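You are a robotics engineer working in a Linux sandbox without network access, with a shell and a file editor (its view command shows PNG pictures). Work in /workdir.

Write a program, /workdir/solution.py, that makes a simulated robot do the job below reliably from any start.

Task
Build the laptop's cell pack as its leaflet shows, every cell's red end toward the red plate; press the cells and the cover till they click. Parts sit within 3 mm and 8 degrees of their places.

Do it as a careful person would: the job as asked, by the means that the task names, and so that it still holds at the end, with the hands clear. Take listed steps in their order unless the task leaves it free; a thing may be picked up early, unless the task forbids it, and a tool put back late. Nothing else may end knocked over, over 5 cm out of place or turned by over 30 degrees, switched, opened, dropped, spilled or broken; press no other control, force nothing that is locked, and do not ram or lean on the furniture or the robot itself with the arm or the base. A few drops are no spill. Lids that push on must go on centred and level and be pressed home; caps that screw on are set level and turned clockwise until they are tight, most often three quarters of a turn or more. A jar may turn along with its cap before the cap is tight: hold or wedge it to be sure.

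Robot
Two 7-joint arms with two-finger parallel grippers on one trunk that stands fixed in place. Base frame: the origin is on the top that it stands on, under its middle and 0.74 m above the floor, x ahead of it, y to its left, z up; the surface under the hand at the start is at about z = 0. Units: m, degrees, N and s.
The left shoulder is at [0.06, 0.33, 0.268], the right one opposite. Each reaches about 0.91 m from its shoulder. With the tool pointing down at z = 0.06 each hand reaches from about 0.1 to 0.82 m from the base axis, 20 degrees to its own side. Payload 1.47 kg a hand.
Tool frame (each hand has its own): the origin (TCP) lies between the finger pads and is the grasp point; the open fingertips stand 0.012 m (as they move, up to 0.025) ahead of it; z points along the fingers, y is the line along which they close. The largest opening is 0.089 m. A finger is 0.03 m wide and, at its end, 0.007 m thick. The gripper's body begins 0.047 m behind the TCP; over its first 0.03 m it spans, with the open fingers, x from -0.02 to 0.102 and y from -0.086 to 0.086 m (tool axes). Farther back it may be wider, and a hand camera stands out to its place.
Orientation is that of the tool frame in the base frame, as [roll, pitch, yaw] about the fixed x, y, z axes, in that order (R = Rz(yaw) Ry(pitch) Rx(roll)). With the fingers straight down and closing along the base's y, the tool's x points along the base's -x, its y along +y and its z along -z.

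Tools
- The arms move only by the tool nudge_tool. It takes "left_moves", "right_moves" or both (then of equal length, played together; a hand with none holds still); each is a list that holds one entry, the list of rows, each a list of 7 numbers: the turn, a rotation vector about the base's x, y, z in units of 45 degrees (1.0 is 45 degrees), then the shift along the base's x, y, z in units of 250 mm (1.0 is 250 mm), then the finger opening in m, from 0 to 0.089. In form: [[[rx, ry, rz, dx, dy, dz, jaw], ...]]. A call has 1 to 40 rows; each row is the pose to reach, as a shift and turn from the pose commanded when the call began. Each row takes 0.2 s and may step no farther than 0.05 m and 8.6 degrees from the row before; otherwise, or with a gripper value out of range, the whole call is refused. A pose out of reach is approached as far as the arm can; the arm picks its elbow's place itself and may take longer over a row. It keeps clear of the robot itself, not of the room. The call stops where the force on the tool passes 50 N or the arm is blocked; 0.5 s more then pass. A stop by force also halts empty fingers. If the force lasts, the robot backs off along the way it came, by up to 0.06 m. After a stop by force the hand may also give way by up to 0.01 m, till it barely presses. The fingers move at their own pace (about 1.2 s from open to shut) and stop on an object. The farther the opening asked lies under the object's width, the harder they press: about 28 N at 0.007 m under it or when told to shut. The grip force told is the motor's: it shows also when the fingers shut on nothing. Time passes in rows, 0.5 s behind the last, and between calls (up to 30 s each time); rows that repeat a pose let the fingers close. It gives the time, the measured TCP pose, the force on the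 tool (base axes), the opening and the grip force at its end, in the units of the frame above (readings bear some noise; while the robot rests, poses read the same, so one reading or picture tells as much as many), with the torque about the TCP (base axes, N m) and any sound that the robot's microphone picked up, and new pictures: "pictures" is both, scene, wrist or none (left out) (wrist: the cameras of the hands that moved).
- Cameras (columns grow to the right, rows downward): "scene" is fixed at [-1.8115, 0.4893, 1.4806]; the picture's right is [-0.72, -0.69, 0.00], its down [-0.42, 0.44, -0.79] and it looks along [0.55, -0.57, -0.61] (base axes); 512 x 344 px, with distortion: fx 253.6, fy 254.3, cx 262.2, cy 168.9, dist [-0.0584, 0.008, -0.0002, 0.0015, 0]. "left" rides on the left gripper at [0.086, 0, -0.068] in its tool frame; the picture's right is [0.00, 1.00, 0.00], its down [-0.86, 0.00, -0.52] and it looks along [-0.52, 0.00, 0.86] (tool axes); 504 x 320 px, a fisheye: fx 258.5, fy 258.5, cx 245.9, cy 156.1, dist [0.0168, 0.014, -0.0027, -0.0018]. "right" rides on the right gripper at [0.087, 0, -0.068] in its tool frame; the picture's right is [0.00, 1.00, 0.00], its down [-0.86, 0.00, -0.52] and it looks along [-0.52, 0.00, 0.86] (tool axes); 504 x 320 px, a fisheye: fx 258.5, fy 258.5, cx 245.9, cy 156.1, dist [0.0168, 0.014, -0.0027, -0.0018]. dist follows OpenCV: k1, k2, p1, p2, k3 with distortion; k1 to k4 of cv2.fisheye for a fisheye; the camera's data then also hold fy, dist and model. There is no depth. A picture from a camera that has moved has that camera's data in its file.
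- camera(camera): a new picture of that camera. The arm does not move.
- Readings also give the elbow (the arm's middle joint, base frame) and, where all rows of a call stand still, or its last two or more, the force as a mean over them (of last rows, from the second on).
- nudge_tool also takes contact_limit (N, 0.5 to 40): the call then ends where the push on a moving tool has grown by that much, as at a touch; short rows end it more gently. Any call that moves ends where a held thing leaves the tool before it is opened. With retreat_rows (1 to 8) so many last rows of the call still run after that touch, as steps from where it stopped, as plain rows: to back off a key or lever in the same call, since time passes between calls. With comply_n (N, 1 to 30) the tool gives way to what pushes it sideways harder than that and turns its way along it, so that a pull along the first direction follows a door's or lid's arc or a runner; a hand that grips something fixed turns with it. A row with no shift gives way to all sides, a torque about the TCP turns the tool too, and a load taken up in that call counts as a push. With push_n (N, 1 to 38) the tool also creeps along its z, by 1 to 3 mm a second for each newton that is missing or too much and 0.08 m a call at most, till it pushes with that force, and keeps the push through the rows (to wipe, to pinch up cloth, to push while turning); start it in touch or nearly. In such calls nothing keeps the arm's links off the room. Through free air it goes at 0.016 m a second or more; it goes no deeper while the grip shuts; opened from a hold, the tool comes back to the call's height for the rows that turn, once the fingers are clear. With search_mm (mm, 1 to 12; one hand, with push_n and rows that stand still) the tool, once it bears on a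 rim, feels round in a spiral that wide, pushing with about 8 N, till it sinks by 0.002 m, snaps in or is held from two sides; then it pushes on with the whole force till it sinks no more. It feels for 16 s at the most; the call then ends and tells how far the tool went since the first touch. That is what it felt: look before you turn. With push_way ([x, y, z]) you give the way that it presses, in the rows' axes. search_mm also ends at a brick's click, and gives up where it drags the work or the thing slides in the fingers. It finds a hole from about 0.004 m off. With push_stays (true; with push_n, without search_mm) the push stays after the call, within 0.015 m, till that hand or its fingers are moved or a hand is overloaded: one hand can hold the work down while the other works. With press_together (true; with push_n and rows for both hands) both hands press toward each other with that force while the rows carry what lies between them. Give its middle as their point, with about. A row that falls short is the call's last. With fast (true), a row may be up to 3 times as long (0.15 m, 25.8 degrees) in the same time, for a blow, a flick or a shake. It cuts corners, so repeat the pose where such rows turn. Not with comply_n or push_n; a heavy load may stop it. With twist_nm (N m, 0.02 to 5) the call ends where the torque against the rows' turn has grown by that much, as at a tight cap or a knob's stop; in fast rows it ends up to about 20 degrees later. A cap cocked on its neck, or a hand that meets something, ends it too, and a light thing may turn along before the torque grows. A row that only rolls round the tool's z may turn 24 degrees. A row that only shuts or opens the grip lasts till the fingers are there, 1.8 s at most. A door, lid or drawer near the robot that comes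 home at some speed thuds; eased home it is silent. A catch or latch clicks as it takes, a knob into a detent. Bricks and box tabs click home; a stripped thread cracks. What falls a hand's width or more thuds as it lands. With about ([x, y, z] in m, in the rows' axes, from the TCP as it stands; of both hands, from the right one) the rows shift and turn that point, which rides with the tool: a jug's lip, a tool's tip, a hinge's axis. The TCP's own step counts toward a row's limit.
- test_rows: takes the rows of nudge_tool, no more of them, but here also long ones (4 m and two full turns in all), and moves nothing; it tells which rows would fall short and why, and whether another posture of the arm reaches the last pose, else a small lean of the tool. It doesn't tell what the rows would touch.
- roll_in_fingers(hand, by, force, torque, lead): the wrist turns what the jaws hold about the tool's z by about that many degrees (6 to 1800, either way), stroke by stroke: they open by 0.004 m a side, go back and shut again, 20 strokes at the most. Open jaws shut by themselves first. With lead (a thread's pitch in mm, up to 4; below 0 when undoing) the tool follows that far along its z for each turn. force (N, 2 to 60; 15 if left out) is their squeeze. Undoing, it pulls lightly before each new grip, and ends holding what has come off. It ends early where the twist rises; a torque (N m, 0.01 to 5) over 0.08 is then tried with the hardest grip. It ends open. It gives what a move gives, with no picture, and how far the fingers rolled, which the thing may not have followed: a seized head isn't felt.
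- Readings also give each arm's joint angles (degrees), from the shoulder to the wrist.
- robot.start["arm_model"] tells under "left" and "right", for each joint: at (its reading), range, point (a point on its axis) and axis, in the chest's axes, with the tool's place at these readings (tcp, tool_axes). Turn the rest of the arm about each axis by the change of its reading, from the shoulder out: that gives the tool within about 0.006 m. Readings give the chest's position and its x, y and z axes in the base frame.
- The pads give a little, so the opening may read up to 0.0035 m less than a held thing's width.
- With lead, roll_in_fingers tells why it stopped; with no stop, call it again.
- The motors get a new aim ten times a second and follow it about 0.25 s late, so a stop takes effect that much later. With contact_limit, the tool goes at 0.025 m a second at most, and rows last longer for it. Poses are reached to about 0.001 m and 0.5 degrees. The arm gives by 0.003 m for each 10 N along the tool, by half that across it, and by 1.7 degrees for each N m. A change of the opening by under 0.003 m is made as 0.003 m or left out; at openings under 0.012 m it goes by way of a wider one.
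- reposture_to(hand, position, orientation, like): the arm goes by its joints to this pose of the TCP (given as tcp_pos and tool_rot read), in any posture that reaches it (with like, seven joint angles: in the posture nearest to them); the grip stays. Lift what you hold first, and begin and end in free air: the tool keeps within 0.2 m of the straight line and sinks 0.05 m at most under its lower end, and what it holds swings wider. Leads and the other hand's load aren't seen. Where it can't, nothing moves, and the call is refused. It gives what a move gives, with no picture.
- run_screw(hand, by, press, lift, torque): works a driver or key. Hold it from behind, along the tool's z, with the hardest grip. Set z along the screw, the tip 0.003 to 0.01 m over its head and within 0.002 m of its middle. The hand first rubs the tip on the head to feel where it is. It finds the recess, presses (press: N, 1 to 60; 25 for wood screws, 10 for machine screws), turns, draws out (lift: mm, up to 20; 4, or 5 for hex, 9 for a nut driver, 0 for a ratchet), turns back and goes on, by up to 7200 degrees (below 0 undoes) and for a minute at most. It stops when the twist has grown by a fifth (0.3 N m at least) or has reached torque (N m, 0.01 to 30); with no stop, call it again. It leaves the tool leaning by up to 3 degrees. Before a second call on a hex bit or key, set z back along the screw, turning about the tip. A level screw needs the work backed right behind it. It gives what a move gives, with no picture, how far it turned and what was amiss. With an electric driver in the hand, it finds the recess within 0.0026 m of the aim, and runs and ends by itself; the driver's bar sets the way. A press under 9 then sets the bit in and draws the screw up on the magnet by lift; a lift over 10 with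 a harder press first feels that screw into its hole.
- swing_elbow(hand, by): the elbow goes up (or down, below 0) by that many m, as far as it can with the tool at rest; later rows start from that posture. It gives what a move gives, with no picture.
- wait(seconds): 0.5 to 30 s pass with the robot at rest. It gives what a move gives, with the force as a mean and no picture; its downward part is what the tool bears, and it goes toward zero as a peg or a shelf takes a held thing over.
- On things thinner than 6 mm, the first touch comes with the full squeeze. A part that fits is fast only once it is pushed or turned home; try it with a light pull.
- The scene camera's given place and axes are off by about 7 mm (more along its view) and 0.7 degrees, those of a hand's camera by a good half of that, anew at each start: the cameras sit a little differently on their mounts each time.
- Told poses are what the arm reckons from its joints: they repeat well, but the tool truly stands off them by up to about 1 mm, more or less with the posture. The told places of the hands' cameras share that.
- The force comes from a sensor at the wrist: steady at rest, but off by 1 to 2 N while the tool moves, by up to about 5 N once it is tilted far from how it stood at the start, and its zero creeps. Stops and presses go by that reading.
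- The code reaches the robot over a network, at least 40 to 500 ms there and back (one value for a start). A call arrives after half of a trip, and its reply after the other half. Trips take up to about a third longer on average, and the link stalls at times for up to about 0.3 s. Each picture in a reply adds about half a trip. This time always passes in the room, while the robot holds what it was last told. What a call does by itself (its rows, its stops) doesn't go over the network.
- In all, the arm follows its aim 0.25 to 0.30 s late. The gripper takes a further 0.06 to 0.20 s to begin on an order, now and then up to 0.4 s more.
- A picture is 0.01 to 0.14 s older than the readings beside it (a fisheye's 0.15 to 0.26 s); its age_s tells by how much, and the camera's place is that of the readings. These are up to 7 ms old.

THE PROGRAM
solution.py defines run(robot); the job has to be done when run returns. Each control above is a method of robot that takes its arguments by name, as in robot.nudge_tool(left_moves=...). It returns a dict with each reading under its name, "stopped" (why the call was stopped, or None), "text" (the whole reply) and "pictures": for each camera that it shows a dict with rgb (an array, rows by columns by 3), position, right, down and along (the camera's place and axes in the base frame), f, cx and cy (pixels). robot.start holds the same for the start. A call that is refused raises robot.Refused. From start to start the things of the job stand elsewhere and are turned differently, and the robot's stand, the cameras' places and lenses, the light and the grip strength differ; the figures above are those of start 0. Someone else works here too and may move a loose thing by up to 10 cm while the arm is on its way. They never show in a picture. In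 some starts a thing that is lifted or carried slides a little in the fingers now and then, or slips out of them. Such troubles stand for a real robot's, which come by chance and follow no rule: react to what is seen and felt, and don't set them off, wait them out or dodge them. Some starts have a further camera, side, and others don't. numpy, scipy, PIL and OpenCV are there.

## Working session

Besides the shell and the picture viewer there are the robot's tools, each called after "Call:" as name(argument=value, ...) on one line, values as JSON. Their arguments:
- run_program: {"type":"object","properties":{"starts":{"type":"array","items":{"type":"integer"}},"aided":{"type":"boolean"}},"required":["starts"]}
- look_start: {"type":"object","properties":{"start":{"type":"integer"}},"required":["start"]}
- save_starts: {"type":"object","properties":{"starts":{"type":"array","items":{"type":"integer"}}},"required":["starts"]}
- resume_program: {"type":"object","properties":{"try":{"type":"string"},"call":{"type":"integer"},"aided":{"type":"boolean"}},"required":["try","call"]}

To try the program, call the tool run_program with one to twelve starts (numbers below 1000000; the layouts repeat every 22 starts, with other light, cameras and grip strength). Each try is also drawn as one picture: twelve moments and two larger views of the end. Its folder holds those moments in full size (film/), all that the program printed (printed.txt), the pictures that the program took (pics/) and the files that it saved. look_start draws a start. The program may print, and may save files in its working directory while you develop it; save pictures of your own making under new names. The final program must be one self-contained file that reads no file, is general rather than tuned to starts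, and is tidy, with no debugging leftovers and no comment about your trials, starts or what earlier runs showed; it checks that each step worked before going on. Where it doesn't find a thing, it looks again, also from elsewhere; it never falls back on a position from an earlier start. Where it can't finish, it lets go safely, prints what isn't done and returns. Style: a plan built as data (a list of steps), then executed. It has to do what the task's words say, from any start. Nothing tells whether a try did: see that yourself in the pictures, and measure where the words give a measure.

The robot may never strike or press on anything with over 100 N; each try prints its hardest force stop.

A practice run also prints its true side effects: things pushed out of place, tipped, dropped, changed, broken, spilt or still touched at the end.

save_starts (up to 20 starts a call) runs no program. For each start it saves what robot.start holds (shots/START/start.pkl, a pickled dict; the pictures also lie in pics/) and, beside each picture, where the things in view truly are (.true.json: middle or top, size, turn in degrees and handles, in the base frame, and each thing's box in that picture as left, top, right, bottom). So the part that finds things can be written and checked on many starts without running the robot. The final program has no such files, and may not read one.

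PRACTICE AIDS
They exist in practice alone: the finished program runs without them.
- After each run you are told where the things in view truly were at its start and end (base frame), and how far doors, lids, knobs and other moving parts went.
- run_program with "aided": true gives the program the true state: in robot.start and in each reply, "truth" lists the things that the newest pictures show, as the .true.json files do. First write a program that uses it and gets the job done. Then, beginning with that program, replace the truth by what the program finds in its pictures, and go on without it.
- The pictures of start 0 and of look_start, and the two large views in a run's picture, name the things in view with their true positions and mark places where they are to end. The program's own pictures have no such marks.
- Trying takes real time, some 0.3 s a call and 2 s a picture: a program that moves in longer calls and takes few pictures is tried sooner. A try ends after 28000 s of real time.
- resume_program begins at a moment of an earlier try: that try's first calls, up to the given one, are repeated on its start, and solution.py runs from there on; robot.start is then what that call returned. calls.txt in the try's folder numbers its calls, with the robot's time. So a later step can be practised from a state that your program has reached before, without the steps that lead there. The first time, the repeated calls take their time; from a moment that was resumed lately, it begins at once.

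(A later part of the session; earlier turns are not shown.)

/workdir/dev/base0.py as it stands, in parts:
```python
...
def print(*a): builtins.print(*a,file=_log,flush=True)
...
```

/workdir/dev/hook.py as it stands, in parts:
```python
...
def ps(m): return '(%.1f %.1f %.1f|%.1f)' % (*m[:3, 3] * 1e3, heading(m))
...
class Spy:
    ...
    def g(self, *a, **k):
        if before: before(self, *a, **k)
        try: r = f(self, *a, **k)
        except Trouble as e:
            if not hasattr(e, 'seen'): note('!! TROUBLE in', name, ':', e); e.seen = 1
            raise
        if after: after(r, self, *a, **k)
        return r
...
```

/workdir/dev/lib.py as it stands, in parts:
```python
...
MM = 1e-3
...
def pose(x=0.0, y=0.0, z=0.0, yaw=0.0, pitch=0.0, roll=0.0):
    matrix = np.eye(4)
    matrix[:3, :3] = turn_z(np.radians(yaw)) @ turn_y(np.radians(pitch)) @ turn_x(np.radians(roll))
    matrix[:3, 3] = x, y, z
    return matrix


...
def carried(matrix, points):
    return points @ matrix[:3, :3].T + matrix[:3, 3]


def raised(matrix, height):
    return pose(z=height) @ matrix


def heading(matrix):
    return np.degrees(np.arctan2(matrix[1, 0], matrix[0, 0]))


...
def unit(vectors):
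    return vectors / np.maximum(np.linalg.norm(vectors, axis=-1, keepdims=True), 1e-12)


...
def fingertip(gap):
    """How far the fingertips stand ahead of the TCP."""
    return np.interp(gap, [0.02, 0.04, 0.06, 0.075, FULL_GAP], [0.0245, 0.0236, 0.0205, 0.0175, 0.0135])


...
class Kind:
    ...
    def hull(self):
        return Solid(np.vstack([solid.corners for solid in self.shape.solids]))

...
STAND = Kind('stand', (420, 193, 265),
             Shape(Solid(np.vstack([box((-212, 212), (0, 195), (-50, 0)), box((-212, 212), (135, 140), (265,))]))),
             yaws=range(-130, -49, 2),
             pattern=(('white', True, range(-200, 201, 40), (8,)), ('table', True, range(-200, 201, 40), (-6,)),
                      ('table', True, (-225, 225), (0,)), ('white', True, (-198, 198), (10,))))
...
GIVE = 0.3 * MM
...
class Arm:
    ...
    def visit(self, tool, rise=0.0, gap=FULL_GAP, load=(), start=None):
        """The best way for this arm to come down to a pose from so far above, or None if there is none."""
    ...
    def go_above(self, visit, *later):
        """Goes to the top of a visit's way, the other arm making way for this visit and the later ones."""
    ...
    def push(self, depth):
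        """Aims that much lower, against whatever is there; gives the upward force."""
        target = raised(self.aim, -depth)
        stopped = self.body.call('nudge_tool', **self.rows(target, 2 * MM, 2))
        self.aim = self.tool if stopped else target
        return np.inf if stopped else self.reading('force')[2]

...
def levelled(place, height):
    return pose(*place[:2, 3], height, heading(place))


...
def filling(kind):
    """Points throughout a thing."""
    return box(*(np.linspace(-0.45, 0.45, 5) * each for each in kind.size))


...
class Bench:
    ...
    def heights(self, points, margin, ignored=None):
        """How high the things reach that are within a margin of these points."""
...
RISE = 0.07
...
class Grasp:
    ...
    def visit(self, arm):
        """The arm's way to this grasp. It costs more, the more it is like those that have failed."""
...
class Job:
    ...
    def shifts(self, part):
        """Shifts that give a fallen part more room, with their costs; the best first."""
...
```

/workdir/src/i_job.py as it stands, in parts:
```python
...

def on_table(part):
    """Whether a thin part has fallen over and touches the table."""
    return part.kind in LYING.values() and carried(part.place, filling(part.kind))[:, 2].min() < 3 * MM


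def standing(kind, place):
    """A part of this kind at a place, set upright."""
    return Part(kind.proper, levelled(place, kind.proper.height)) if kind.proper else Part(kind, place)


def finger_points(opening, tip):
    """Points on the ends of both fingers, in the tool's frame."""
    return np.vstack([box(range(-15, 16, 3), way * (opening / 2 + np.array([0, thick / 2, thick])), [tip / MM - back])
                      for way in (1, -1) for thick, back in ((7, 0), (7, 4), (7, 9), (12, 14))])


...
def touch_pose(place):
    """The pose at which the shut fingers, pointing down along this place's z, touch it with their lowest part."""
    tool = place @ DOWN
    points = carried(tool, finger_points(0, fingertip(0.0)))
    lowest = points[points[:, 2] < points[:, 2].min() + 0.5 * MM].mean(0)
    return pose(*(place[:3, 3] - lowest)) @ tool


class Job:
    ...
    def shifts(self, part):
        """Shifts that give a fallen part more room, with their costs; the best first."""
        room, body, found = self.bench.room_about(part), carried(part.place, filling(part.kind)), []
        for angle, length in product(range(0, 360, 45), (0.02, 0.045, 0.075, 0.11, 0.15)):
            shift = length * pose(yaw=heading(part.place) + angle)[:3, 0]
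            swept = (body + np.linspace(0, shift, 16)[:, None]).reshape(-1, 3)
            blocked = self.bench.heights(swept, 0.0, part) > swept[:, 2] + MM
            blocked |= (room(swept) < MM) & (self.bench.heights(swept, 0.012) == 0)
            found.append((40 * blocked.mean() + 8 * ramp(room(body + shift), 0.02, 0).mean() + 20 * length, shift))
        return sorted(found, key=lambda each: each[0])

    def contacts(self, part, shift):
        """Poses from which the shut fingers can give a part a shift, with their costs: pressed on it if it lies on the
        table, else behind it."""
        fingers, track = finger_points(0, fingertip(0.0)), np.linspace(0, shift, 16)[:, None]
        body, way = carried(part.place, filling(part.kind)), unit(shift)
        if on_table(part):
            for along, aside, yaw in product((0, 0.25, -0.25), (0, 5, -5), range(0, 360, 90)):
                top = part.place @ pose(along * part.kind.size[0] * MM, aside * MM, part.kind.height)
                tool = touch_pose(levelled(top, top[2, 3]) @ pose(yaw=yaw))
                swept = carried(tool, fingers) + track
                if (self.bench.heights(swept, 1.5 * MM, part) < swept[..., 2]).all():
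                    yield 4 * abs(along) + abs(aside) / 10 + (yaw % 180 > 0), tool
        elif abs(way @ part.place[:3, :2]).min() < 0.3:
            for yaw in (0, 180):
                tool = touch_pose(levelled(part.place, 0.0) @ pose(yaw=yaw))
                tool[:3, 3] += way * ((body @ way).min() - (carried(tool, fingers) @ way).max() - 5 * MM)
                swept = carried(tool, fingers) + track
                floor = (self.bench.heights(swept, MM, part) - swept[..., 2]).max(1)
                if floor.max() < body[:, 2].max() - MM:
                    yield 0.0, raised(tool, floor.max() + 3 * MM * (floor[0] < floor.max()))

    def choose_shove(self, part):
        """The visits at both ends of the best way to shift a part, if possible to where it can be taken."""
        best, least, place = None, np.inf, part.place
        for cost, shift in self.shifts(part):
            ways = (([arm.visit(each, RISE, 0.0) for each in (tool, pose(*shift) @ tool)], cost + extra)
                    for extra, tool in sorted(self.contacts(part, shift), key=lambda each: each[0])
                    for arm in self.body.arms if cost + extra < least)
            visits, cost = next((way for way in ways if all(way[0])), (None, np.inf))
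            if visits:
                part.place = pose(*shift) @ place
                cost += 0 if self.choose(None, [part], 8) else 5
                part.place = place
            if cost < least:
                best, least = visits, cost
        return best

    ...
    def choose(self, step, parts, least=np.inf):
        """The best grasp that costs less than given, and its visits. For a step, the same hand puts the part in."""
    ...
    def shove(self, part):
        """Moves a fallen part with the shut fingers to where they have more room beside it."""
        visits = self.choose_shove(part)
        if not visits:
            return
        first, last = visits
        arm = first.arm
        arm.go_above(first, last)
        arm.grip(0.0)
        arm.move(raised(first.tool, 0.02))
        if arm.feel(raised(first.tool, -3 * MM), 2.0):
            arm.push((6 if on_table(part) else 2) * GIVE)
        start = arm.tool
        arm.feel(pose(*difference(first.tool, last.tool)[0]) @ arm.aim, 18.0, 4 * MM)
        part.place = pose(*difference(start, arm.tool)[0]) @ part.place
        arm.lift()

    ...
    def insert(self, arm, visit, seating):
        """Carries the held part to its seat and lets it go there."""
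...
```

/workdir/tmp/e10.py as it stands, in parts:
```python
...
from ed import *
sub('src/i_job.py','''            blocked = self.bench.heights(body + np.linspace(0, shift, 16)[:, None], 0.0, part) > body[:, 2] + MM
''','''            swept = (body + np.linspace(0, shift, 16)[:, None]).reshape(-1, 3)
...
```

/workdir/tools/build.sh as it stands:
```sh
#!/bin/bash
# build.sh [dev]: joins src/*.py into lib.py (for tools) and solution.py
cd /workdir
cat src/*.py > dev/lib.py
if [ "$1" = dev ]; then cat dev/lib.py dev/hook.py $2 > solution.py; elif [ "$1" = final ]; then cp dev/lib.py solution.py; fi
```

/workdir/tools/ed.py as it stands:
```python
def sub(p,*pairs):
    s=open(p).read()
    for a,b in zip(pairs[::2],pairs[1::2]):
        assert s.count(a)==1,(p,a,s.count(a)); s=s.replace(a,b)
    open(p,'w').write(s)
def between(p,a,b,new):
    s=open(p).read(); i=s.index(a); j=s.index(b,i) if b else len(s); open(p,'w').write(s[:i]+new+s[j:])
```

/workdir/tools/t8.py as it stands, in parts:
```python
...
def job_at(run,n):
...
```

```bash
cd /workdir; cat src/e_shapes.py; cat dev/exp15.py dev/main.py dev/hook.py; cat tools/rep.sh tools/lg.sh tools/t8.py
```

```text
def disc(x, radius):
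    """A ring of corners about the x axis; in mm."""
    angles = np.arange(24) * np.pi / 12
    return np.stack([np.full(24, x), radius * np.cos(angles), radius * np.sin(angles)], 1) * MM


def slab(half_length, half_width, zs, corner):
    """The corners of a flat box with cut-off upright edges; in mm."""
    return np.vstack([box((-half_length, half_length), (corner - half_width, half_width - corner), zs),
                      box((corner - half_length, half_length - corner), (-half_width, half_width), zs)])


def hand_shape(gap):
    """What the fingers and the gripper's body hide, in the tool's frame."""
    tip, half = fingertip(gap) / MM, gap / MM / 2
    solids = [Solid(box((-36, 36), (-50, 50), (-60, -49)))]
    for way in (1, -1):
        solids += [Solid(box((-15, 15), (way * half, way * (half + 7)), (tip - 14, tip))),
                   Solid(box((-15, 15), (way * half, way * (half + 12)), (tip - 45, tip - 13))),
                   Solid(np.vstack([box((-15, 15), (way * (half + 1), way * (half + 15)), (tip - 46, tip - 38)),
                                    box((-15, 15), (way * (half + 1), way * (half + 48)), (tip - 76, tip - 68))]))]
    return Shape(*solids)


# ---------------------------------------------------------------- the things on the table

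@dataclass(eq=False)
class Kind:
    """A kind of thing, its length along x. The pattern lists (colour, is it there, xs, ys) as seen from above at
    the level; size and pattern are in mm. A fit that matches as well as trusted is not questioned. A thing that
    has fallen over counts as a kind of its own, whose proper kind is the upright one."""
    name: str
    size: tuple
    shape: Shape
    height: float = 0.0
    pattern: tuple = ()
    level: float = 0.0
    yaws: range = range(0)
    trusted: float = 0.62
    count: int = 1
    proper: 'Kind' = None

    @property
    def upright(self):
        return self.proper or self

    @property
    def thin(self):
        return min(self.size) < 3

    @property
    def paint(self):
        return self.shape.solids[0].paint

    @cached_property
    def opaque(self):
        return Shape(*(solid for solid in self.shape.solids if solid.paint != 'case'), margin=0.5 * MM)

    @cached_property
    def blocks(self):
        """The lower and the upper corners of boxes that cover it."""
        corners = [solid.corners for solid in self.opaque.solids]
        return np.array([each.min(0) for each in corners]), np.array([each.max(0) for each in corners])

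    @cached_property
    def hull(self):
        return Solid(np.vstack([solid.corners for solid in self.shape.solids]))

    def balls(self, place):
        radius = np.hypot(*sorted(self.size)[:2]) / 2 * MM if self is not COVER else 0.016
        reach = np.maximum(np.array(self.size[:2]) / 2 * MM - 0.7 * radius, 0)
        spots = [np.linspace(-each, each, 1 + int(np.ceil(each / radius))) for each in reach]
        return tuple((*middle, radius) for middle in carried(place, np.array(list(product(*spots, [0.0])))))


@dataclass(eq=False)
class Part:
    """A thing on the table, or in a rack or the shell: its pose is then kept in that base's frame."""
    kind: Kind
    local: np.ndarray
    base: 'Part' = None
    failures: list = field(default_factory=list)

    @property
    def place(self):
        return self.base.place @ self.local if self.base else self.local

    @place.setter
    def place(self, place):
        self.local = inverse(self.base.place) @ place if self.base else place

    def gaps(self, points):
        return self.kind.hull.gaps(carried(inverse(self.place), points))


def rim(colour, length, width, beyond):
    """Pattern rows that ask for another colour beyond each side of a rectangle."""
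    along, across = np.linspace(-0.4, 0.4, 4) * length, (-width / 4, width / 4)
    return tuple(row for way in (1, -1) for row in ((colour, False, along, (way * (width / 2 + beyond),)),
                                                    (colour, False, (way * (length / 2 + beyond),), across)))


def shell_solids():
    solids = [Solid(slab(108.3, 28.95, (0, 4.7), 1), 'case', 4 * MM),
              Solid(box((-106.7, 106.7), (-26.8, 26.8), (4.6, 11.5)), 'case', 4 * MM)]
    solids += [Solid(box((-101.5, 101.5), (y - 1.2, y + 1.2), (2, 11))) for y in (20.2, -2, -24.2)]
    solids += [Solid(box((-106, 106), (y - 0.6, y + 0.6), (2, 11.4))) for y in (-26, 26)]
    solids += [Solid(box((x - 0.7, x + 0.7), (-26.7, 26.7), (2, 11.4))) for x in (-106, 106)]
    return solids


def mark_solids():
    """The red squares with a white plus on the shell's floor."""
    solids = []
    for x, y in product((-51, 18, 87), (-11.9, 10.3)):
        middle = np.array([x, y, 2.2]) * MM
        solids += [Solid(middle + box((-5.4, 5.4), (-5.7, 5.7), (-0.03, -0.02)), 'red'),
                   Solid(middle + box((-4, 4), (-0.96, 0.96), (-0.01, 0)), 'white', 1.5 * MM),
                   Solid(middle + box((-0.96, 0.96), (-4, 4), (-0.01, 0)), 'white', 1.5 * MM)]
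    return solids


def strip_solids():
    """The bright strip on each face of a plate: two discs and a bar."""
    for y, paint in ((-1.37, 'front strip'), (1.36, 'rear strip')):
        ends = np.vstack([carried(pose(yaw=90), disc(y + thick, 4.4)) for thick in (0, 0.01)])
        yield from (Solid(ends + [x * MM, 0, 0], paint, 1.5 * MM) for x in (-11.1, 11.1))
        yield Solid(box((-11, 11), (y, y + 0.01), (-1.7, 1.7)), paint)


SHELL = Kind('shell', (218, 58, 12), Shape(*shell_solids()), level=8, yaws=range(0, 180, 4),
             pattern=(('dark', True, range(-100, 101, 25), (-24, 24)), ('table', False, (-102, 102), (-20, 0, 20)),
                      ('white', False, (-48, -16, 0, 16, 48), (-13, 13)), *rim('dark', 218, 58, 9)))
COVER = Kind('cover', (218, 58, 20), Shape(Solid(box((-109, 109), (-29, 29), (-10, 9.9))),
                                           Solid(box((-52.6, 52.6), (-19.2, 19.2), (10, 10.05)), 'white', 1.5 * MM)),
             10 * MM, level=18, yaws=range(0, 180, 4), trusted=0.9,
             pattern=(('dark', True, (-100, -80, -62), (-22, 0, 22)), ('dark', True, (62, 80, 100), (-22, 0, 22)),
                      ('white', True, (-48, -25, 0, 25, 48), (-14, 14)), *rim('white', 218, 58, 8)))
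CELL = Kind('cell', (65, 18.4, 18.4),
            Shape(Solid(np.vstack([disc(-32.5, 8.8), disc(-32.1, 9.2), disc(21.9, 9.2)]), 'green'),
                  Solid(np.vstack([disc(21.9, 9.2), disc(32.1, 9.2), disc(32.5, 8.8)]), 'red')),
            9.2 * MM, level=10, yaws=range(0, 360, 10), trusted=0.8, count=6,
            pattern=(('green', True, (-26, -16, -6), (-4, 4)), ('green', True, (4, 14), (-4, 4)),
                     ('red', True, (27,), (-3, 3)), ('green', False, (-20, 0, 15), (-16, 16)),
                     ('green', False, (-44, 30), (0,)), ('white', False, (-20, 0, 20), (-16, 16))))
PLATES = {paint: Kind(f'{paint} plate', (47, 2.8, 17.6),
                      Shape(Solid(box((-23.45, 23.45), (-1.35, 1.35), (-8.8, 8.8)), paint, 1.5 * MM)), 8.8 * MM,
                      count=2 if paint == 'white' else 1)
          for paint in ('red', 'black', 'white')}
BOARD = Kind('guard board', (96, 2, 18), Shape(Solid(box((-48, 48), (-0.9, 0.9), (-9, 9)), 'green', 2 * MM)), 9 * MM)
THIN = (*PLATES.values(), BOARD)
# The black plate does not stand out against the shell, but its strip does.
FACES = {kind: Shape(*kind.shape.solids, *(strip_solids() if kind.paint == 'black' else ())) for kind in THIN}
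LYING = {kind: replace(kind, size=(kind.size[0], kind.size[2], kind.size[1]), height=kind.size[1] * MM / 2, proper=kind,
                       shape=Shape(*(solid.moved(inverse(ON_SIDE)) for solid in FACES[kind].solids))) for kind in THIN}
LEANING = {kind: replace(kind, proper=kind) for kind in THIN}
INVERTED_BOARD = replace(BOARD, proper=BOARD)
SLOTS = (-60, -20, 20, 60)
PLATE_RACK = Kind('plate rack', (150, 60, 4),
                  Shape(Solid(slab(75, 30, (0, 4), 3.5), 'pink', 4 * MM),
                        *(Solid(box((x - 4, x + 4), (-14, 14), (4, 11))) for x in SLOTS)),
                  level=4, yaws=range(0, 180, 5),
                  pattern=(('pink', True, (-70, -40, 0, 40, 70), (-25, 25)), ('table', False, (-70, 0, 70), (-25, 25)),
                           *rim('pink', 150, 60, 6)))
BOARD_RACK = Kind('board rack', (120, 44, 4),
                  Shape(Solid(slab(60, 22.2, (0, 4), 3.5), 'pink', 4 * MM),
                        *(Solid(box((x - 7, x + 7), (-4, 4), (4, 11))) for x in (-34, 34))),
                  level=4, yaws=range(0, 180, 5),
                  pattern=(('pink', True, (-55, -28, 0, 28, 55), (-17, 17)), ('table', False, (-55, 0, 55), (-17, 17)),
                           *rim('pink', 120, 44, 6)))
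CELL_REST = Kind('cell rest', (140, 80, 4),
                 Shape(Solid(slab(70, 40, (0, 4), 3.5), 'pink', 4 * MM),
                       *(Solid(box((x - 10, x + 10), (-22, 22), (4, 7))) for x in (-50, 0, 50))),
                 level=4, yaws=range(0, 180, 5), count=2,
                 pattern=(('pink', True, (-65, -25, 25, 65), (-35, 35)), ('table', False, (-65, 0, 65), (-35, 35)),
                          *rim('pink', 140, 80, 6)))
STAND = Kind('stand', (420, 193, 265),
             Shape(Solid(np.vstack([box((-212, 212), (0, 195), (-50, 0)), box((-212, 212), (135, 140), (265,))]))),
             yaws=range(-130, -49, 2),
             pattern=(('white', True, range(-200, 201, 40), (8,)), ('table', True, range(-200, 201, 40), (-6,)),
                      ('table', True, (-225, 225), (0,)), ('white', True, (-198, 198), (10,))))


def main(robot):
    body = Body(robot); body.room.stands = []; arm = body.arms[1]
    arm.lift()
    def board():
        t = [t for t in arm.look().truth if 'guard' in t['name']][0]
        return np.array(t['centre']), t['yaw']
    c, yaw = np.array([.457, -.253, .001]), -102
    v = arm.visit(pose(*c[:2], .03, yaw) @ DOWN, .07, 0.0); arm.go_above(v)
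    for name, gap, roll, pitch, force in (('shut 18N', 0, 0, 0, 18), ('pitch20', 0, 0, 20, 8), ('open roll15', .03, 15, 0, 8), ('open roll-15', .03, -15, 0, 8), ('shut roll20', 0, 20, 0, 8)):
        arm.grip(.05); arm.move(pose(*c[:2], .09, yaw) @ DOWN); c, _ = board()
        tool = pose(*c[:2], 0.002, yaw, pitch, roll) @ DOWN
        pts = carried(tool, finger_points(gap / MM, fingertip(gap))); low = pts[pts[:, 2] < pts[:, 2].min() + .0005].mean(0)
        tool = pose(*(np.r_[c[:2], .002] - low)) @ tool
        arm.grip(gap); arm.move(raised(tool, .015)); arm.feel(raised(tool, -.004), 2.0); f = arm.push(force * GIVE)
        d = pose(yaw=yaw)[:3, 0] * .015
        arm.feel(pose(*d) @ arm.aim, 35.0, 3 * MM); F = arm.reading('force'); arm.lift(); arm.grip(.05); arm.move(pose(*c[:2], .09, yaw) @ DOWN)
        c2, _ = board(); print(name, 'press %.1f' % f, F, 'moved', (c2 - c) * 1e3)
run = guarded(main)
run = guarded(run)


# ================================================================ development hook
import pickle, time, traceback, builtins
np.set_printoptions(precision=2, suppress=True, linewidth=200)
_log = open('log.txt', 'w'); SHOTS = []; TAG = ['']; T0 = time.process_time(); TRUTH = {}
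def note(*a): builtins.print(*a, file=_log, flush=True)
def ps(m): return '(%.1f %.1f %.1f|%.1f)' % (*m[:3, 3] * 1e3, heading(m))
def things(r):
    t = r.get('truth')
    return (t['things'] if isinstance(t, dict) else t) or []
class Spy:
    def __init__(s, robot): s.r = robot; s.start = robot.start; s.Refused = robot.Refused; s.n = 0; s.last = robot.start
    def __getattr__(s, name):
        def call(**k):
            s.n += 1
            try: r = getattr(s.r, name)(**k)
            except s.Refused as e:
                note(f'#{s.n} {name} REFUSED', e, np.round(k['like']) if 'like' in k else ''); raise
            if name == 'test_rows':
                note(f'#{s.n} test', r['text'][:300]); return r
            s.last = r
            h = k.get('hand') or ('left' if 'left_moves' in k else 'right')
            x = ''
            if name == 'reposture_to': x = 'J%s off %.0f' % (np.round(r[h + '_joint angles']).astype(int), abs(np.array(k['like']) - r[h + '_joint angles']).max())
            elif name == 'nudge_tool':
                w = np.array(k[h + '_moves'][0]); x = 'd%s r%.1f n%d%s%s' % (w[-1, 3:6] * 250, np.linalg.norm(w[-1, :3]) * 45, len(w), ' lim%g' % k['contact_limit'] if 'contact_limit' in k else '', ' PIC%d' % len(SHOTS) if 'pictures' in k else '')
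            note(f"  #{s.n} t{r['time_s']:.0f} {name[:3]} {h[0]} {x} -> {np.array(r[h + '_tcp_pos']) * 1e3} g{r[h + '_finger_gap'] * 1e3:.1f} F{np.array(r[h + '_force'])}", r.get('heard') or '', 'STOP ' + r['stopped'][:150] if r['stopped'] else '')
            if r['stopped'] and 'as much as was asked' not in r['stopped']: note('!! STOP', s.n, r['stopped'][:200])
            return r
        return call
_view = Arm.view
def view_(self, picture):
    v = _view(self, picture); v.n = len(SHOTS); v.truth = things(self.body.reply)
    SHOTS.append(dict(pic={**picture, 'rgb': cv2.imencode('.png', picture['rgb'])[1]}, tool=self.tool, mount=self.mount.copy(), gap=self.gap, hand=self.side, tag=TAG[0], truth=v.truth,
                      held=self.held and self.held.kind.name, hold=self.hold, call=self.body.robot.n, joints=[a.joints for a in self.body.arms]))
    return v
Arm.view = view_
def guarded(main):
    def run(robot):
        try: main(Spy(robot))
        except Exception:
            note(traceback.format_exc()); print('CRASH', traceback.format_exc()[-600:])
        finally:
            note('cpu %.0f' % (time.process_time() - T0)); pickle.dump(SHOTS, open('shots.pkl', 'wb'))
    return run
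NAMES = {'cell rest': 'cell rest', 'shell': 'shell', 'cover': 'cover', 'cell': 'lithium', 'plate rack': 'plate rack', 'board rack': 'board rack', 'guard board': 'guard', 'red plate': 'red con', 'black plate': 'black con', 'white plate': 'white con'}
def versus(kind, place, view):
    ts = [t for t in getattr(view, 'truth', []) if NAMES.get(kind.name, '?') in t['name'] and 'centre' in t]
    if not ts: return ''
    t = min(ts, key=lambda t: np.linalg.norm(place[:3, 3] - t['centre']))
    d = place[:3, :3].T @ (place[:3, 3] - t['centre']) * 1e3
    a = (heading(place) - t['yaw'] - (90 if 'plate' in kind.name and 'rack' not in kind.name else 0) + 180) % 360 - 180
    return 'ERR[%.1f %.1f %.1f|%.1f] tilt%s' % (*d[:2], 0 if kind.paint == 'pink' or kind is SHELL else d[2], a, t['tilt'])
def spy(cls, name, after=None, before=None):
    f = getattr(cls, name)
    def g(self, *a, **k):
        if before: before(self, *a, **k)
        try: r = f(self, *a, **k)
        except Trouble as e:
            if not hasattr(e, 'seen'): note('!! TROUBLE in', name, ':', e); e.seen = 1
            raise
        if after: after(r, self, *a, **k)
        return r
    setattr(cls, name, g)
LAST = []
_fit = fit
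def fit(views, shape, guess, slack, reaches=(8, 4, 2, 2), covers=()):
    r = _fit(views, shape, guess, slack, reaches, covers); LAST.append(r); return r
def fits():
    s = ' '.join('%.2f' % r.match for r in LAST[-6:]); LAST.clear(); return s
def tag(t): TAG[0] = t
spy(Bench, 'track', lambda r, s, p, v, *a: note('   track', p.kind.name, r, ps(p.place), 'p%.1f' % -np.degrees(p.place[2, 0]), versus(p.kind, p.place, v[-1]), fits()))
spy(Bench, 'register', lambda r, s, k, v: note('   register', k.name, [ps(p.place) for p in s.every(k)], fits() and ''))
spy(Bench, 'calibrate_on', lambda r, s, a, p: note('   calibrated', a.side, p.kind.name, r, (inverse(CAMERA_MOUNT) @ a.mount)[:3, 3] * 1e3, np.degrees(difference(CAMERA_MOUNT, a.mount)[1]), ps(p.place), fits()), lambda s, a, p: tag('cal'))
spy(Room, 'find_stands', lambda r, s, v: note('   room', s.walls, [ps(p) for p in s.stands]))
spy(Job, 'advance', None, lambda s, st: (note('== STEP', st.name, 'cpu %.0f' % (time.process_time() - T0)), tag(st.name)))
spy(Job, 'take', None, lambda s, g, v, *l: note(' take', g.part.kind.name, ps(g.part.place), v.arm.side, 'grasp', ps(g.tool), 'lean %.0f %.0f' % tuple(np.degrees(g.tool[2, :2])), 'open %.0f' % (g.opening * 1e3), 'cost %.1f %.1f' % (g.cost, v.cost), ['%.1f' % x.cost for x in l]))
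def rel(a, b): d = inverse(a) @ b; return '[%.1f %.1f %.1f|p%.1f y%.1f]' % (*d[:3, 3] * 1e3, -np.degrees(d[2, 0]), heading(d))
OLD = [0]
spy(Job, 'measure_hold', lambda r, s, a, v: note('   hold', a.held.kind.name, 'CHANGED' * (not np.allclose(OLD[0], a.tool @ a.hold)), rel(OLD[0], a.tool @ a.hold), fits()), lambda s, a, v: OLD.__setitem__(0, a.tool @ a.hold))
LASTV = lambda: type('V', (), dict(truth=SHOTS[-1]['truth']))
spy(Job, 'line_up', lambda r, s, a, *_: note('   book', a.held.kind.name, versus(a.held.kind, a.tool @ a.hold, LASTV())))
spy(Job, 'reach_over', lambda r, s, *a: note('   over', r[0].side, ps(r[1]), 'lean %.0f' % np.degrees(np.arccos(min(1, -r[1][2, 2])))))
spy(Arm, 'wiggle', lambda r, s: note('   wiggled', ps(s.tool)))
for n in ('insert', 'draw_out', 'press_home', 'lay_down', 'withdraw'): spy(Job, n, None, lambda s, *a, n=n: note(' ' + n))
for n in ('find_plates', 'find_board'): spy(Bench, n, lambda r, s, rack: note('   racked', [(p.kind.name, ps(p.local)) for p in s.parts if p.base is rack]))
for n in ('recover', 'search'): spy(Bench, n, None, lambda s, *a, n=n: note(' ' + n))
for n in ('travel', 'park', 'move', 'feel'): spy(Arm, n)
spy(Job, 'fetch', lambda r, s, st: s.body.leeway and note('!! leeway', s.body.leeway))
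spy(Bench, 'roomy_place', lambda r, s: note('   roomy', ps(s.shell.place), ps(r)))
def near_truth(kind, place):
    ts = [t for s in SHOTS[-3:] for t in s['truth'] if NAMES.get(kind.name, '?') in t['name'] and 'centre' in t]
    if not ts: return ''
    t = min(ts, key=lambda t: np.linalg.norm(place[:3, 3] - t['centre']))
    return 'ERR%s tilt%s' % ((place[:3, 3] - t['centre']) * 1e3, t['tilt'])
def tilt(m): return np.degrees(np.arccos(np.clip(m[2, 2], -1, 1)))
def tl(p): return 't%.0f' % tilt(p)
spy(Bench, 'stray_fits', lambda r, s, k, v, m, reach: note('   strays', [x.n for x in v], ' | '.join('%.2f m%.2f %s %s' % (a, f.match, ps(f.place), tl(f.place)) for a, f in r[:1] + [e for e in r if distance(e[1].place, r[0][1].place) > .02][:2]), fits() and ''))
def aspect(k): return 'lying' if k in LYING.values() else 'inverted' if k is INVERTED_BOARD else 'leaning' if k.proper else 'standing'
spy(Bench, 'stray_part', lambda r, s, k, v, p: note('!! stray', k.name, aspect(r.kind), ps(r.place), tl(r.place), 'raw z%.1f' % (p[2, 3] * 1e3), near_truth(k, r.place)))
for n in ('upend', 'shove'): spy(Job, n, None, lambda s, *a, n=n: note(' ' + n))
_sf = Bench.stray_fits
def sf(self, kind, views, middle, reach):
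    SHOTS[-1].setdefault('stray', []).append(dict(kind=kind.name, views=[v.n for v in views], middle=middle, reach=reach, stands=self.body.room.stands, parts=[(p.kind.name, p.place) for p in self.parts if not p.kind.proper]))
    return _sf(self, kind, views, middle, reach)
Bench.stray_fits = sf
#!/bin/bash
# rep.sh batch: troubles and doubtful checks of each run
for d in $(ls -d /workdir/runs/${1}_*); do
  echo "$(basename $d): $(tail -1 $d/printed.txt | cut -c1-80) | $(grep -o '#[0-9]* t[0-9]*' $d/log.txt | tail -1) $(tail -1 $d/log.txt | cut -c1-40) refused $(grep -c REFUSED $d/log.txt) offers $(grep -c '   book' $d/log.txt)"
  awk '/== STEP/{s=$3" "$4} /!! |CHANGED|wiggled| lay_down| shove| upend/{print "    " NR, s, substr($0,2,130)} /   book.*ERR/{ t=$0; sub(/.*ERR\[/,"",t); split(t,e,/[ |]/); if (e[1]^2>6.25 || e[3]^2>9) print "    " NR, s, substr($0,3,100)} /calibrated.*False/{print "    " NR, substr($0,3,50)}' $d/log.txt | sed 's/TROUBLE in //' | head -${2:-12}
done
#!/bin/bash
# lg.sh run 'step regex' [n] [all]: the log from the first such step on
f=$(ls -d /workdir/runs/*$1 | tail -1)/log.txt
if [ -n "$4" ]; then awk "/== STEP $2/{p=1} p" $f; else awk "/== STEP $2/{p=1} p" $f | grep -v '^  #'; fi | cut -c1-190 | head -${3:-40}
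# offline job at a stored stray call
from t6 import *
import re
class Fake:
    Refused=Exception
    def __init__(s,joints):
        s.start={}
        for side,j in zip(SIDES,joints):
            t=tool_pose(side,j); s.start.update({f'{side}_tcp_pos':t[:3,3],f'{side}_tool_rot':Rotation.from_matrix(t[:3,:3]).as_euler('xyz',True),f'{side}_joint angles':np.degrees(j),f'{side}_finger_gap':.089})
def job_at(run,n):
    for r,i,c,S in calls([run]):
        if i<n or c['reach']>.05: continue
        b,views=bench_for(c,S); job=Job(Fake(S[i]['joints'])); job.body.room.stands=c['stands']
        l=[l for l in open(f'/workdir/runs/{r}/log.txt') if '   room ' in l][0]; job.body.room.walls=np.array(re.search(r'\[(.*?)\]',l)[1].split(),float)
        job.bench.parts=b.parts; job.bench.overview=[vw(s) for s in S[:10]]
        k=KINDS[c['kind']]; f=job.bench.stray_fits(k,views,c['middle'],c['reach'])[0][1]
        p=job.bench.stray_part(k,views,f.place); job.bench.parts.append(p); print(i,ps(p.place)); return job,p,views
```

```bash
cd /workdir; cp -r src tmp/src_v4; cat tools/ed.py; cat > tmp/e1.py <<'EOF'
import sys; sys.path.insert(0,'tools')
from ed import *
p='src/i_job.py'
between(p,'    def contacts(self, part, shift):','    def choose_shove(self, part):','''    def contacts(self, part, shift):
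        """Poses behind a part from which the shut fingers can give it a shift, with their costs; the best first."""
        fingers, track = finger_points(0, fingertip(0.0)), np.linspace(0, shift, 16)[:, None]
        body, way = carried(part.place, filling(part.kind)), unit(shift)
        for aside, yaw in product((0, 8, -8, 14, -14), range(0, 360, 90)):
            tool = touch_pose(levelled(part.place, 0.0) @ pose(yaw=yaw))
            tool[:3, 3] += np.cross([0, 0, aside * MM], way)
            tool[:3, 3] += way * ((body @ way).min() - (carried(tool, fingers) @ way).max() - 5 * MM)
            swept = carried(tool, fingers) + track
            floor = (self.bench.heights(swept, 1.5 * MM, part) - swept[..., 2]).max(1)
            if floor.max() < body[:, 2].max() - MM:
                yield abs(aside) / 10, raised(tool, floor.max() + 3 * MM * (floor[0] < floor.max()))

''')
sub(p,'product(range(0, 360, 45), (0.02, 0.045, 0.075, 0.11, 0.15))','product(range(0, 360, 90), (0.02, 0.045, 0.075, 0.11, 0.15))',
 '''                    for extra, tool in sorted(self.contacts(part, shift), key=lambda each: each[0])
                    for arm in self.body.arms if cost + extra < least)''','''                    for extra, tool in self.contacts(part, shift) for arm in self.body.arms if cost + extra < least)''',
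 '''        if not visits:
            return
        first, last = visits
        arm = first.arm
        arm.go_above(first, last)
''','''        if not visits:
            return
        first, last = visits
        arm = first.arm
        arm.go_above(first, last)
        arm.barred.append(first.tool)
''',
 "arm.push((6 if on_table(part) else 2) * GIVE)","arm.push(2 * GIVE)")
between(p,'def on_table(part):','def standing(kind, place):','')
EOF
python3 tmp/e1.py; grep -n on_table src/*.py; tools/build.sh; cat > tmp/t.py <<'EOF'
import sys,time; sys.path.insert(0,'tools')
from t8 import *
for run,n in (('038_start7',205),('038_start7',222),('038_start7',252),('037_start18',154),('037_start19',61)):
    job,p,views=job_at(run,n)
    for lee in (0,.005,.01):
        job.body.leeway=lee
        t=time.time(); v=job.choose_shove(p)
        print(' ',lee, v and (v[0].arm.side, ps(v[0].tool), ps(v[1].tool)), '%.1fs'%(time.time()-t), bool(job.choose(None,[p])))
EOF
python3 tmp/t.py
```

```text
def sub(p,*pairs):
    s=open(p).read()
    for a,b in zip(pairs[::2],pairs[1::2]):
        assert s.count(a)==1,(p,a,s.count(a)); s=s.replace(a,b)
    open(p,'w').write(s)
def between(p,a,b,new):
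    s=open(p).read(); i=s.index(a); j=s.index(b,i) if b else len(s); open(p,'w').write(s[:i]+new+s[j:])
205 (462.3 -246.4 1.0|-108.6)
  0 ('right', '(442.1 -306.3 24.5|71.4)', '(448.4 -287.3 24.5|71.4)') 7.6s False
  0.005 ('right', '(489.1 -191.9 24.5|161.4)', '(465.1 -263.0 24.5|161.4)') 8.5s False
  0.01 ('right', '(489.1 -191.9 24.5|161.4)', '(465.1 -263.0 24.5|161.4)') 8.4s False
222 (476.7 -226.2 1.0|-108.6)
  0 ('right', '(465.0 -285.8 24.5|161.4)', '(471.4 -266.8 24.5|161.4)') 5.9s False
  0.005 ('right', '(456.5 -286.1 24.5|71.4)', '(462.9 -267.1 24.5|71.4)') 7.2s False
  0.01 ('right', '(456.5 -286.1 24.5|71.4)', '(462.9 -267.1 24.5|71.4)') 7.0s False
252 (493.3 -176.4 1.0|70.7)
  0 ('left', '(466.8 -167.1 24.5|160.7)', '(485.7 -173.7 24.5|160.7)') 6.3s False
  0.005 ('left', '(481.0 -235.9 24.5|160.7)', '(487.6 -217.0 24.5|160.7)') 10.2s False
  0.01 ('left', '(505.6 -116.9 24.5|160.7)', '(499.0 -135.8 24.5|160.7)') 9.5s False
154 (312.6 325.5 1.0|-91.2)
  0 ('left', '(303.3 262.5 24.5|88.8)', '(306.4 412.5 24.5|88.8)') 10.3s False
  0.005 ('left', '(303.3 262.5 24.5|88.8)', '(306.4 412.5 24.5|88.8)') 10.2s False
  0.01 ('left', '(303.3 262.5 24.5|88.8)', '(306.4 412.5 24.5|88.8)') 10.3s False
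61 (272.8 -18.7 8.5|-178.3)
  0 ('left', '(273.5 -40.4 35.9|1.7)', '(272.8 -20.4 35.9|1.7)') 4.0s True
  0.005 ('left', '(273.5 -40.4 35.9|1.7)', '(272.8 -20.4 35.9|1.7)') 3.9s True
  0.01 ('left', '(273.5 -40.4 35.9|1.7)', '(272.8 -20.4 35.9|1.7)') 3.8s True
```

```bash
cd /workdir; cat > tmp/t.py <<'EOF'
import sys,time; sys.path.insert(0,'tools')
from t8 import *
job,p,views=job_at('038_start7',205)
print([(q.kind.name,ps(q.place)) for q in job.bench.parts], [ps(s) for s in job.body.room.stands])
img=np.full((900,900,3),255,np.uint8)
def px(pts): return np.int32(np.stack([450-(pts[:,1]+.2)*1500,450-(pts[:,0]-.42)*1500],1))
for q in job.bench.parts:
    cv2.polylines(img,[cv2.convexHull(px(carried(q.place,q.kind.hull.corners)))],True,(0,160,0) if q is p else (0,0,0),1)
for s in job.body.room.stands:
    cv2.polylines(img,[cv2.convexHull(px(carried(s,STAND.hull.corners)))],True,(0,0,255),1)
job.body.leeway=.01
place=p.place
for cost,shift in job.shifts(p):
    cs=list(job.contacts(p,shift))
    ok=[(e,arm.side,round(heading(t))) for e,t in cs for arm in job.body.arms if all(arm.visit(x,RISE,0.) for x in (t,pose(*shift)@t))]
    p.place=pose(*shift)@place; g=job.choose(None,[p]); p.place=place
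    print('%.1f'%cost,np.round(shift*1e3),len(cs),ok[:2],g and '%.1f %.1f'%(g[0].cost,g[1].cost))
cv2.imwrite('tmp/m.png',img)
EOF
python3 tmp/t.py
```

```text
205 (462.3 -246.4 1.0|-108.6)
[('shell', '(291.7 -87.6 0.0|-61.8)'), ('cover', '(437.7 -41.5 10.0|89.1)'), ('plate rack', '(352.1 173.4 0.0|93.5)'), ('board rack', '(427.6 -251.3 0.0|71.4)'), ('cell rest', '(258.0 152.2 0.0|89.6)'), ('cell rest', '(257.2 -288.9 0.0|89.7)'), ('cell', '(409.6 -377.2 9.2|-29.8)'), ('cell', '(437.2 219.0 9.2|98.7)'), ('cell', '(146.5 -243.0 9.2|91.8)'), ('cell', '(161.0 -135.3 9.2|-64.2)'), ('cell', '(147.9 232.5 9.2|-88.8)'), ('cell', '(91.7 -42.3 9.2|-140.4)'), ('red plate', '(338.9 -179.8 11.3|28.2)'), ('black plate', '(241.0 2.6 11.3|28.2)'), ('white plate', '(306.2 -119.0 11.3|28.2)'), ('white plate', '(273.6 -58.2 11.3|28.2)'), ('guard board', '(462.3 -246.4 1.0|-108.6)')] ['(519.0 -75.0 0.0|-98.0)', '(495.0 -702.0 0.0|-90.0)']
3.8 [ 6. 19.  0.] 10 [(0.0, 'right', 71), (0.0, 'right', -109)] None
4.0 [14. 43.  0.] 10 [(0.0, 'right', 71), (0.0, 'right', -109)] None
4.1 [19. -6.  0.] 0 [] None
4.3 [ -6. -19.   0.] 10 [(0.8, 'left', 161), (0.8, 'right', 161)] None
4.5 [-24. -71.   0.] 10 [(0.8, 'right', 161), (1.4, 'right', 161)] 2.2 0.9
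4.6 [-14. -43.   0.] 10 [(0.8, 'left', 161), (0.8, 'right', 161)] 8.5 1.0
5.0 [24. 71.  0.] 10 [(0.0, 'right', 71), (0.0, 'right', -109)] None
7.6 [ 35. 104.   0.] 10 [(0.0, 'right', 71), (0.0, 'right', -109)] None
7.7 [ -35. -104.    0.] 10 [(0.8, 'right', 161), (1.4, 'right', 161)] 0.0 0.5
9.4 [ -48. -142.    0.] 10 [(0.8, 'right', 161), (1.4, 'right', 161)] 3.4 0.5
13.2 [ 48. 142.   0.] 10 [(0.8, 'right', 161)] None
18.9 [ 43. -14.   0.] 0 [] None
20.3 [-104.   35.    0.] 0 [] 0.0 0.8
22.1 [-142.   48.    0.] 0 [] 1.0 0.8
27.6 [ 71. -24.   0.] 0 [] None
30.2 [-71.  24.   0.] 0 [] 0.0 0.6
30.8 [-19.   6.   0.] 20 [(0.8, 'right', 161), (1.4, 'right', 161)] None
31.9 [104. -35.   0.] 0 [] None
34.8 [142. -48.   0.] 0 [] None
39.8 [-43.  14.   0.] 0 [] None
```

View /workdir/tmp/m.png

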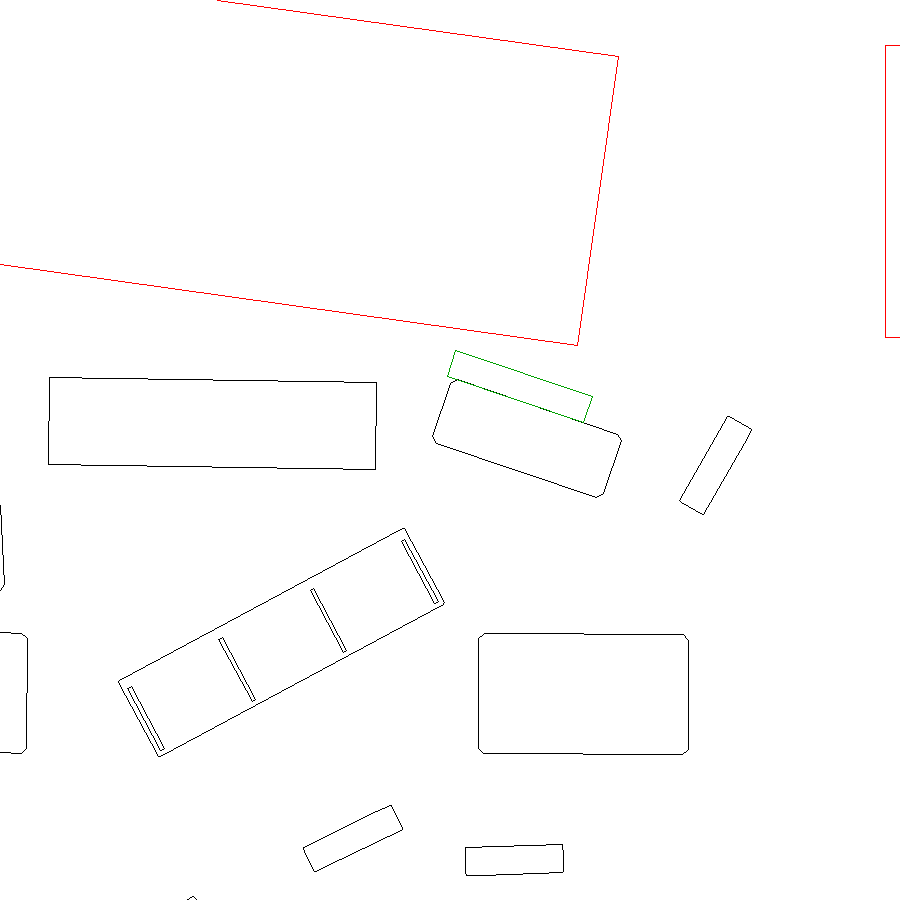

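```bash
cd /workdir; cat dev/exp14.py; tools/build.sh dev dev/exp14.py
```

```text
# the board's step alone
_run = run
def main(robot):
    PLAN[:] = PLAN[4:5]
    _run(robot)
run = guarded(main)
```

Call:
resume_program(try="038_start7", call=693, aided=true)

```text
start 7: the program ran to its end; ended at 2016 s after 217 calls; force stops 0; side effects: none; picture: runs/042_start7/film.png
truly, at the start (base frame, m): lower battery shell middle [0.292, -0.088, 0.006], turned -62.0 degrees; black contact plate middle [0.353, 0.15, 0.014], turned -87.0 degrees; white contact plate middle [0.348, 0.23, 0.014], turned -87.0 degrees; white contact plate middle [0.355, 0.11, 0.014], turned -87.0 degrees; red contact plate middle [0.35, 0.19, 0.014], turned -87.0 degrees; green guard board middle [0.42, -0.252, 0.014], turned -102.0 degrees; green lithium cell middle [0.149, 0.232, 0.009], turned -88.0 degrees; green lithium cell middle [0.438, 0.219, 0.009], turned 99.0 degrees; green lithium cell middle [0.091, -0.045, 0.009], turned -140.0 degrees; green lithium cell middle [0.163, -0.135, 0.009], turned -64.0 degrees; green lithium cell middle [0.411, -0.378, 0.009], turned -29.0 degrees; green lithium cell middle [0.148, -0.244, 0.009], turned 94.0 degrees; battery cover middle [0.437, -0.041, 0.01], turned 89.0 degrees; pink board rack middle [0.42, -0.252, 0.006], turned -102.0 degrees; battery leaflet middle [0.618, -0.088, 0.133], turned -97.0 degrees; pink plate rack middle [0.351, 0.17, 0.006], turned -87.0 degrees
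truly, at the end (base frame, m): lower battery shell middle [0.292, -0.088, 0.006], turned -62.0 degrees; black contact plate middle [0.245, 0.005, 0.011], turned -61.0 degrees; white contact plate middle [0.348, 0.175, 0.007], turned 1.0 degrees; white contact plate middle [0.349, 0.061, 0.002], turned 68.0 degrees; red contact plate middle [0.34, -0.179, 0.011], turned -62.0 degrees; green guard board middle [0.313, -0.076, 0.012], turned -62.0 degrees; green lithium cell middle [0.149, 0.232, 0.009], turned -88.0 degrees; green lithium cell middle [0.438, 0.219, 0.009], turned 99.0 degrees; green lithium cell middle [0.091, -0.045, 0.009], turned -140.0 degrees; green lithium cell middle [0.163, -0.135, 0.009], turned -64.0 degrees; green lithium cell middle [0.411, -0.378, 0.009], turned -29.0 degrees; green lithium cell middle [0.148, -0.244, 0.009], turned 94.0 degrees; battery cover middle [0.437, -0.041, 0.01], turned 89.0 degrees; letter y keycap middle [0.326, -0.452, 0.006], turned 80.0 degrees; letter m keycap middle [0.274, -0.452, 0.006], turned -105.0 degrees; letter c keycap middle [0.322, -0.506, 0.006], turned -96.0 degrees
guard board: the guard board could not be taken where it was
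The pack is built.
```

```bash
cd /workdir; tools/lg.sh 042_start7 'guard' 60
```

```text
== STEP guard board cpu 31
   track board rack True (422.1 -253.1 0.0|78.2) p-0.0 ERR[-0.1 -0.1 0.0|179.2] tilt0 0.02 1.00
   track board rack True (422.1 -252.9 0.0|78.3) p-0.0 ERR[0.2 -0.1 0.0|179.3] tilt0 0.01 0.76
   track board rack True (422.1 -253.0 0.0|78.2) p-0.0 ERR[0.0 -0.1 0.0|179.2] tilt0 0.00 1.00
   racked []
   strays [29, 30, 31] 0.71 m0.98 (457.0 -253.6 0.9|77.6) t90 
!! TROUBLE in travel : the right arm does not get to its posture
!! TROUBLE in travel : the right arm does not get to its posture
!! TROUBLE in travel : the right arm does not get to its posture
   strays [29, 30, 31, 32] 0.67 m0.96 (457.0 -253.6 0.7|77.6) t90 | 0.15 m0.55 (449.7 -286.9 1.0|77.6) t90 
   track board rack True (421.9 -252.8 0.0|78.3) p-0.0 ERR[0.1 0.1 0.0|179.3] tilt0 1.00
!! stray guard board lying (457.0 -253.6 1.0|-102.4) t0 raw z0.7 ERR[ 0.  -0.6  0. ] tilt90
 shove
 recover
!! TROUBLE in travel : the right arm does not get to its posture
!! TROUBLE in travel : the right arm does not get to its posture
!! TROUBLE in travel : the right arm does not get to its posture
!! TROUBLE in travel : the right arm does not get to its posture
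!! TROUBLE in travel : the right arm does not get to its posture
!! TROUBLE in travel : the right arm does not get to its posture
   strays [33] 0.62 m0.94 (466.1 -210.1 1.0|77.2) t90 | 0.25 m0.68 (468.6 -189.2 5.0|77.2) t90 | 0.05 m0.31 (451.6 -221.4 22.0|76.9) t90 
   strays [33, 34, 35] 0.62 m0.94 (466.0 -209.8 1.2|77.0) t90 | 0.16 m0.57 (473.0 -179.5 1.2|77.1) t90 | 0.12 m0.51 (466.7 -187.8 8.3|76.9) t27 
   track board rack True (421.9 -252.4 0.0|78.1) p-0.0 ERR[0.6 0.3 0.0|179.1] tilt0 0.97
!! stray guard board lying (466.0 -209.8 1.0|-103.0) t0 raw z1.2 ERR[0.01 0.19 0.  ] tilt90
!! TROUBLE in fetch : the guard board could not be taken where it was
== STEP guard board cpu 42
 take guard board (466.0 -209.8 1.0|-103.0) right grasp (-14.3 0.0 26.7|-180.0) lean -15 0 open 26 cost 3.2 3.1 []
   track guard board True (466.3 -209.7 1.0|-102.8) p0.0 ERR[-0.3 0.2 -0.0|0.2] tilt90 0.98
   track guard board True (466.3 -209.9 0.9|-102.9) p0.0 ERR[-0.2 0.3 -0.1|0.1] tilt90 0.98
!! leeway 0.005
 lay_down
 recover
   strays [38, 39, 40] 0.72 m0.99 (151.7 46.8 0.8|-61.5) t90 | 0.17 m0.60 (137.0 73.9 0.8|-61.5) t90 | 0.15 m0.57 (168.1 16.5 0.8|-61.5) t90 
!! TROUBLE in travel : the right arm does not get to its posture
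!! TROUBLE in travel : the right arm does not get to its posture
   strays [38, 39, 40, 41, 42] 0.60 m0.95 (151.7 46.8 0.9|-61.8) t90 | 0.15 m0.59 (137.0 74.1 0.9|-61.8) t90 | 0.12 m0.54 (167.9 16.5 0.9|-61.8) t90 
!! stray guard board lying (151.7 46.8 1.0|-61.8) t0 raw z0.9 ERR[-0.33 -0.23  0.  ] tilt90
== STEP guard board cpu 52
 take guard board (151.7 46.8 1.0|-61.8) right grasp (0.0 -0.0 23.5|180.0) lean -0 0 open 26 cost 0.0 1.1 []
   track guard board True (151.8 46.8 0.9|-61.6) p-0.0 ERR[0.1 -0.2 -0.1|-0.6] tilt90 1.00
   track guard board True (151.7 46.6 0.8|-61.6) p-0.0 ERR[0.2 -0.4 -0.2|-0.6] tilt90 1.00
 upend
 lay_down
 recover
   strays [45, 46, 47] 0.42 m0.89 (150.3 45.6 9.3|-62.3) t0 
   strays [45, 46, 47, 48, 49] 0.48 m0.89 (150.1 45.8 9.3|-62.3) t0 | 0.10 m0.48 (166.3 15.3 9.3|-62.2) t0 | 0.06 m0.39 (125.9 91.9 9.3|-62.3) t0 
!! stray guard board standing (150.1 45.8 9.0|-62.3) t0 raw z9.3 ERR[0.15 0.84 0.  ] tilt0
== STEP guard board cpu 61
 take guard board (150.1 45.8 9.0|-62.3) right grasp (0.0 0.0 28.0|180.0) lean -0 0 open 20 cost 0.0 0.6 ['0.5']
   track guard board True (150.3 45.6 9.0|-62.4) p-0.0 ERR[-0.4 0.5 -0.0|-0.4] tilt0 1.00
   track guard board True (150.3 45.9 9.0|-62.4) p-0.0 ERR[-0.6 0.7 -0.0|-0.4] tilt0 1.00
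 insert
   track shell True (292.2 -87.0 0.0|-62.1) p-0.0 ERR[-0.8 0.7 0.0|-0.1] tilt0 0.91
   track shell True (292.2 -87.1 0.0|-62.1) p-0.0 ERR[-0.7 0.6 0.0|-0.1] tilt0 0.90
   book guard board ERR[-0.4 -0.2 -0.2|0.2] tilt0
 press_home
   over right (-0.0 23.4 45.0|180.0) lean 0
   track shell True (292.0 -86.9 0.0|-62.1) p-0.0 ERR[-1.0 0.5 0.0|-0.1] tilt0 0.86
 withdraw
cpu 62
```

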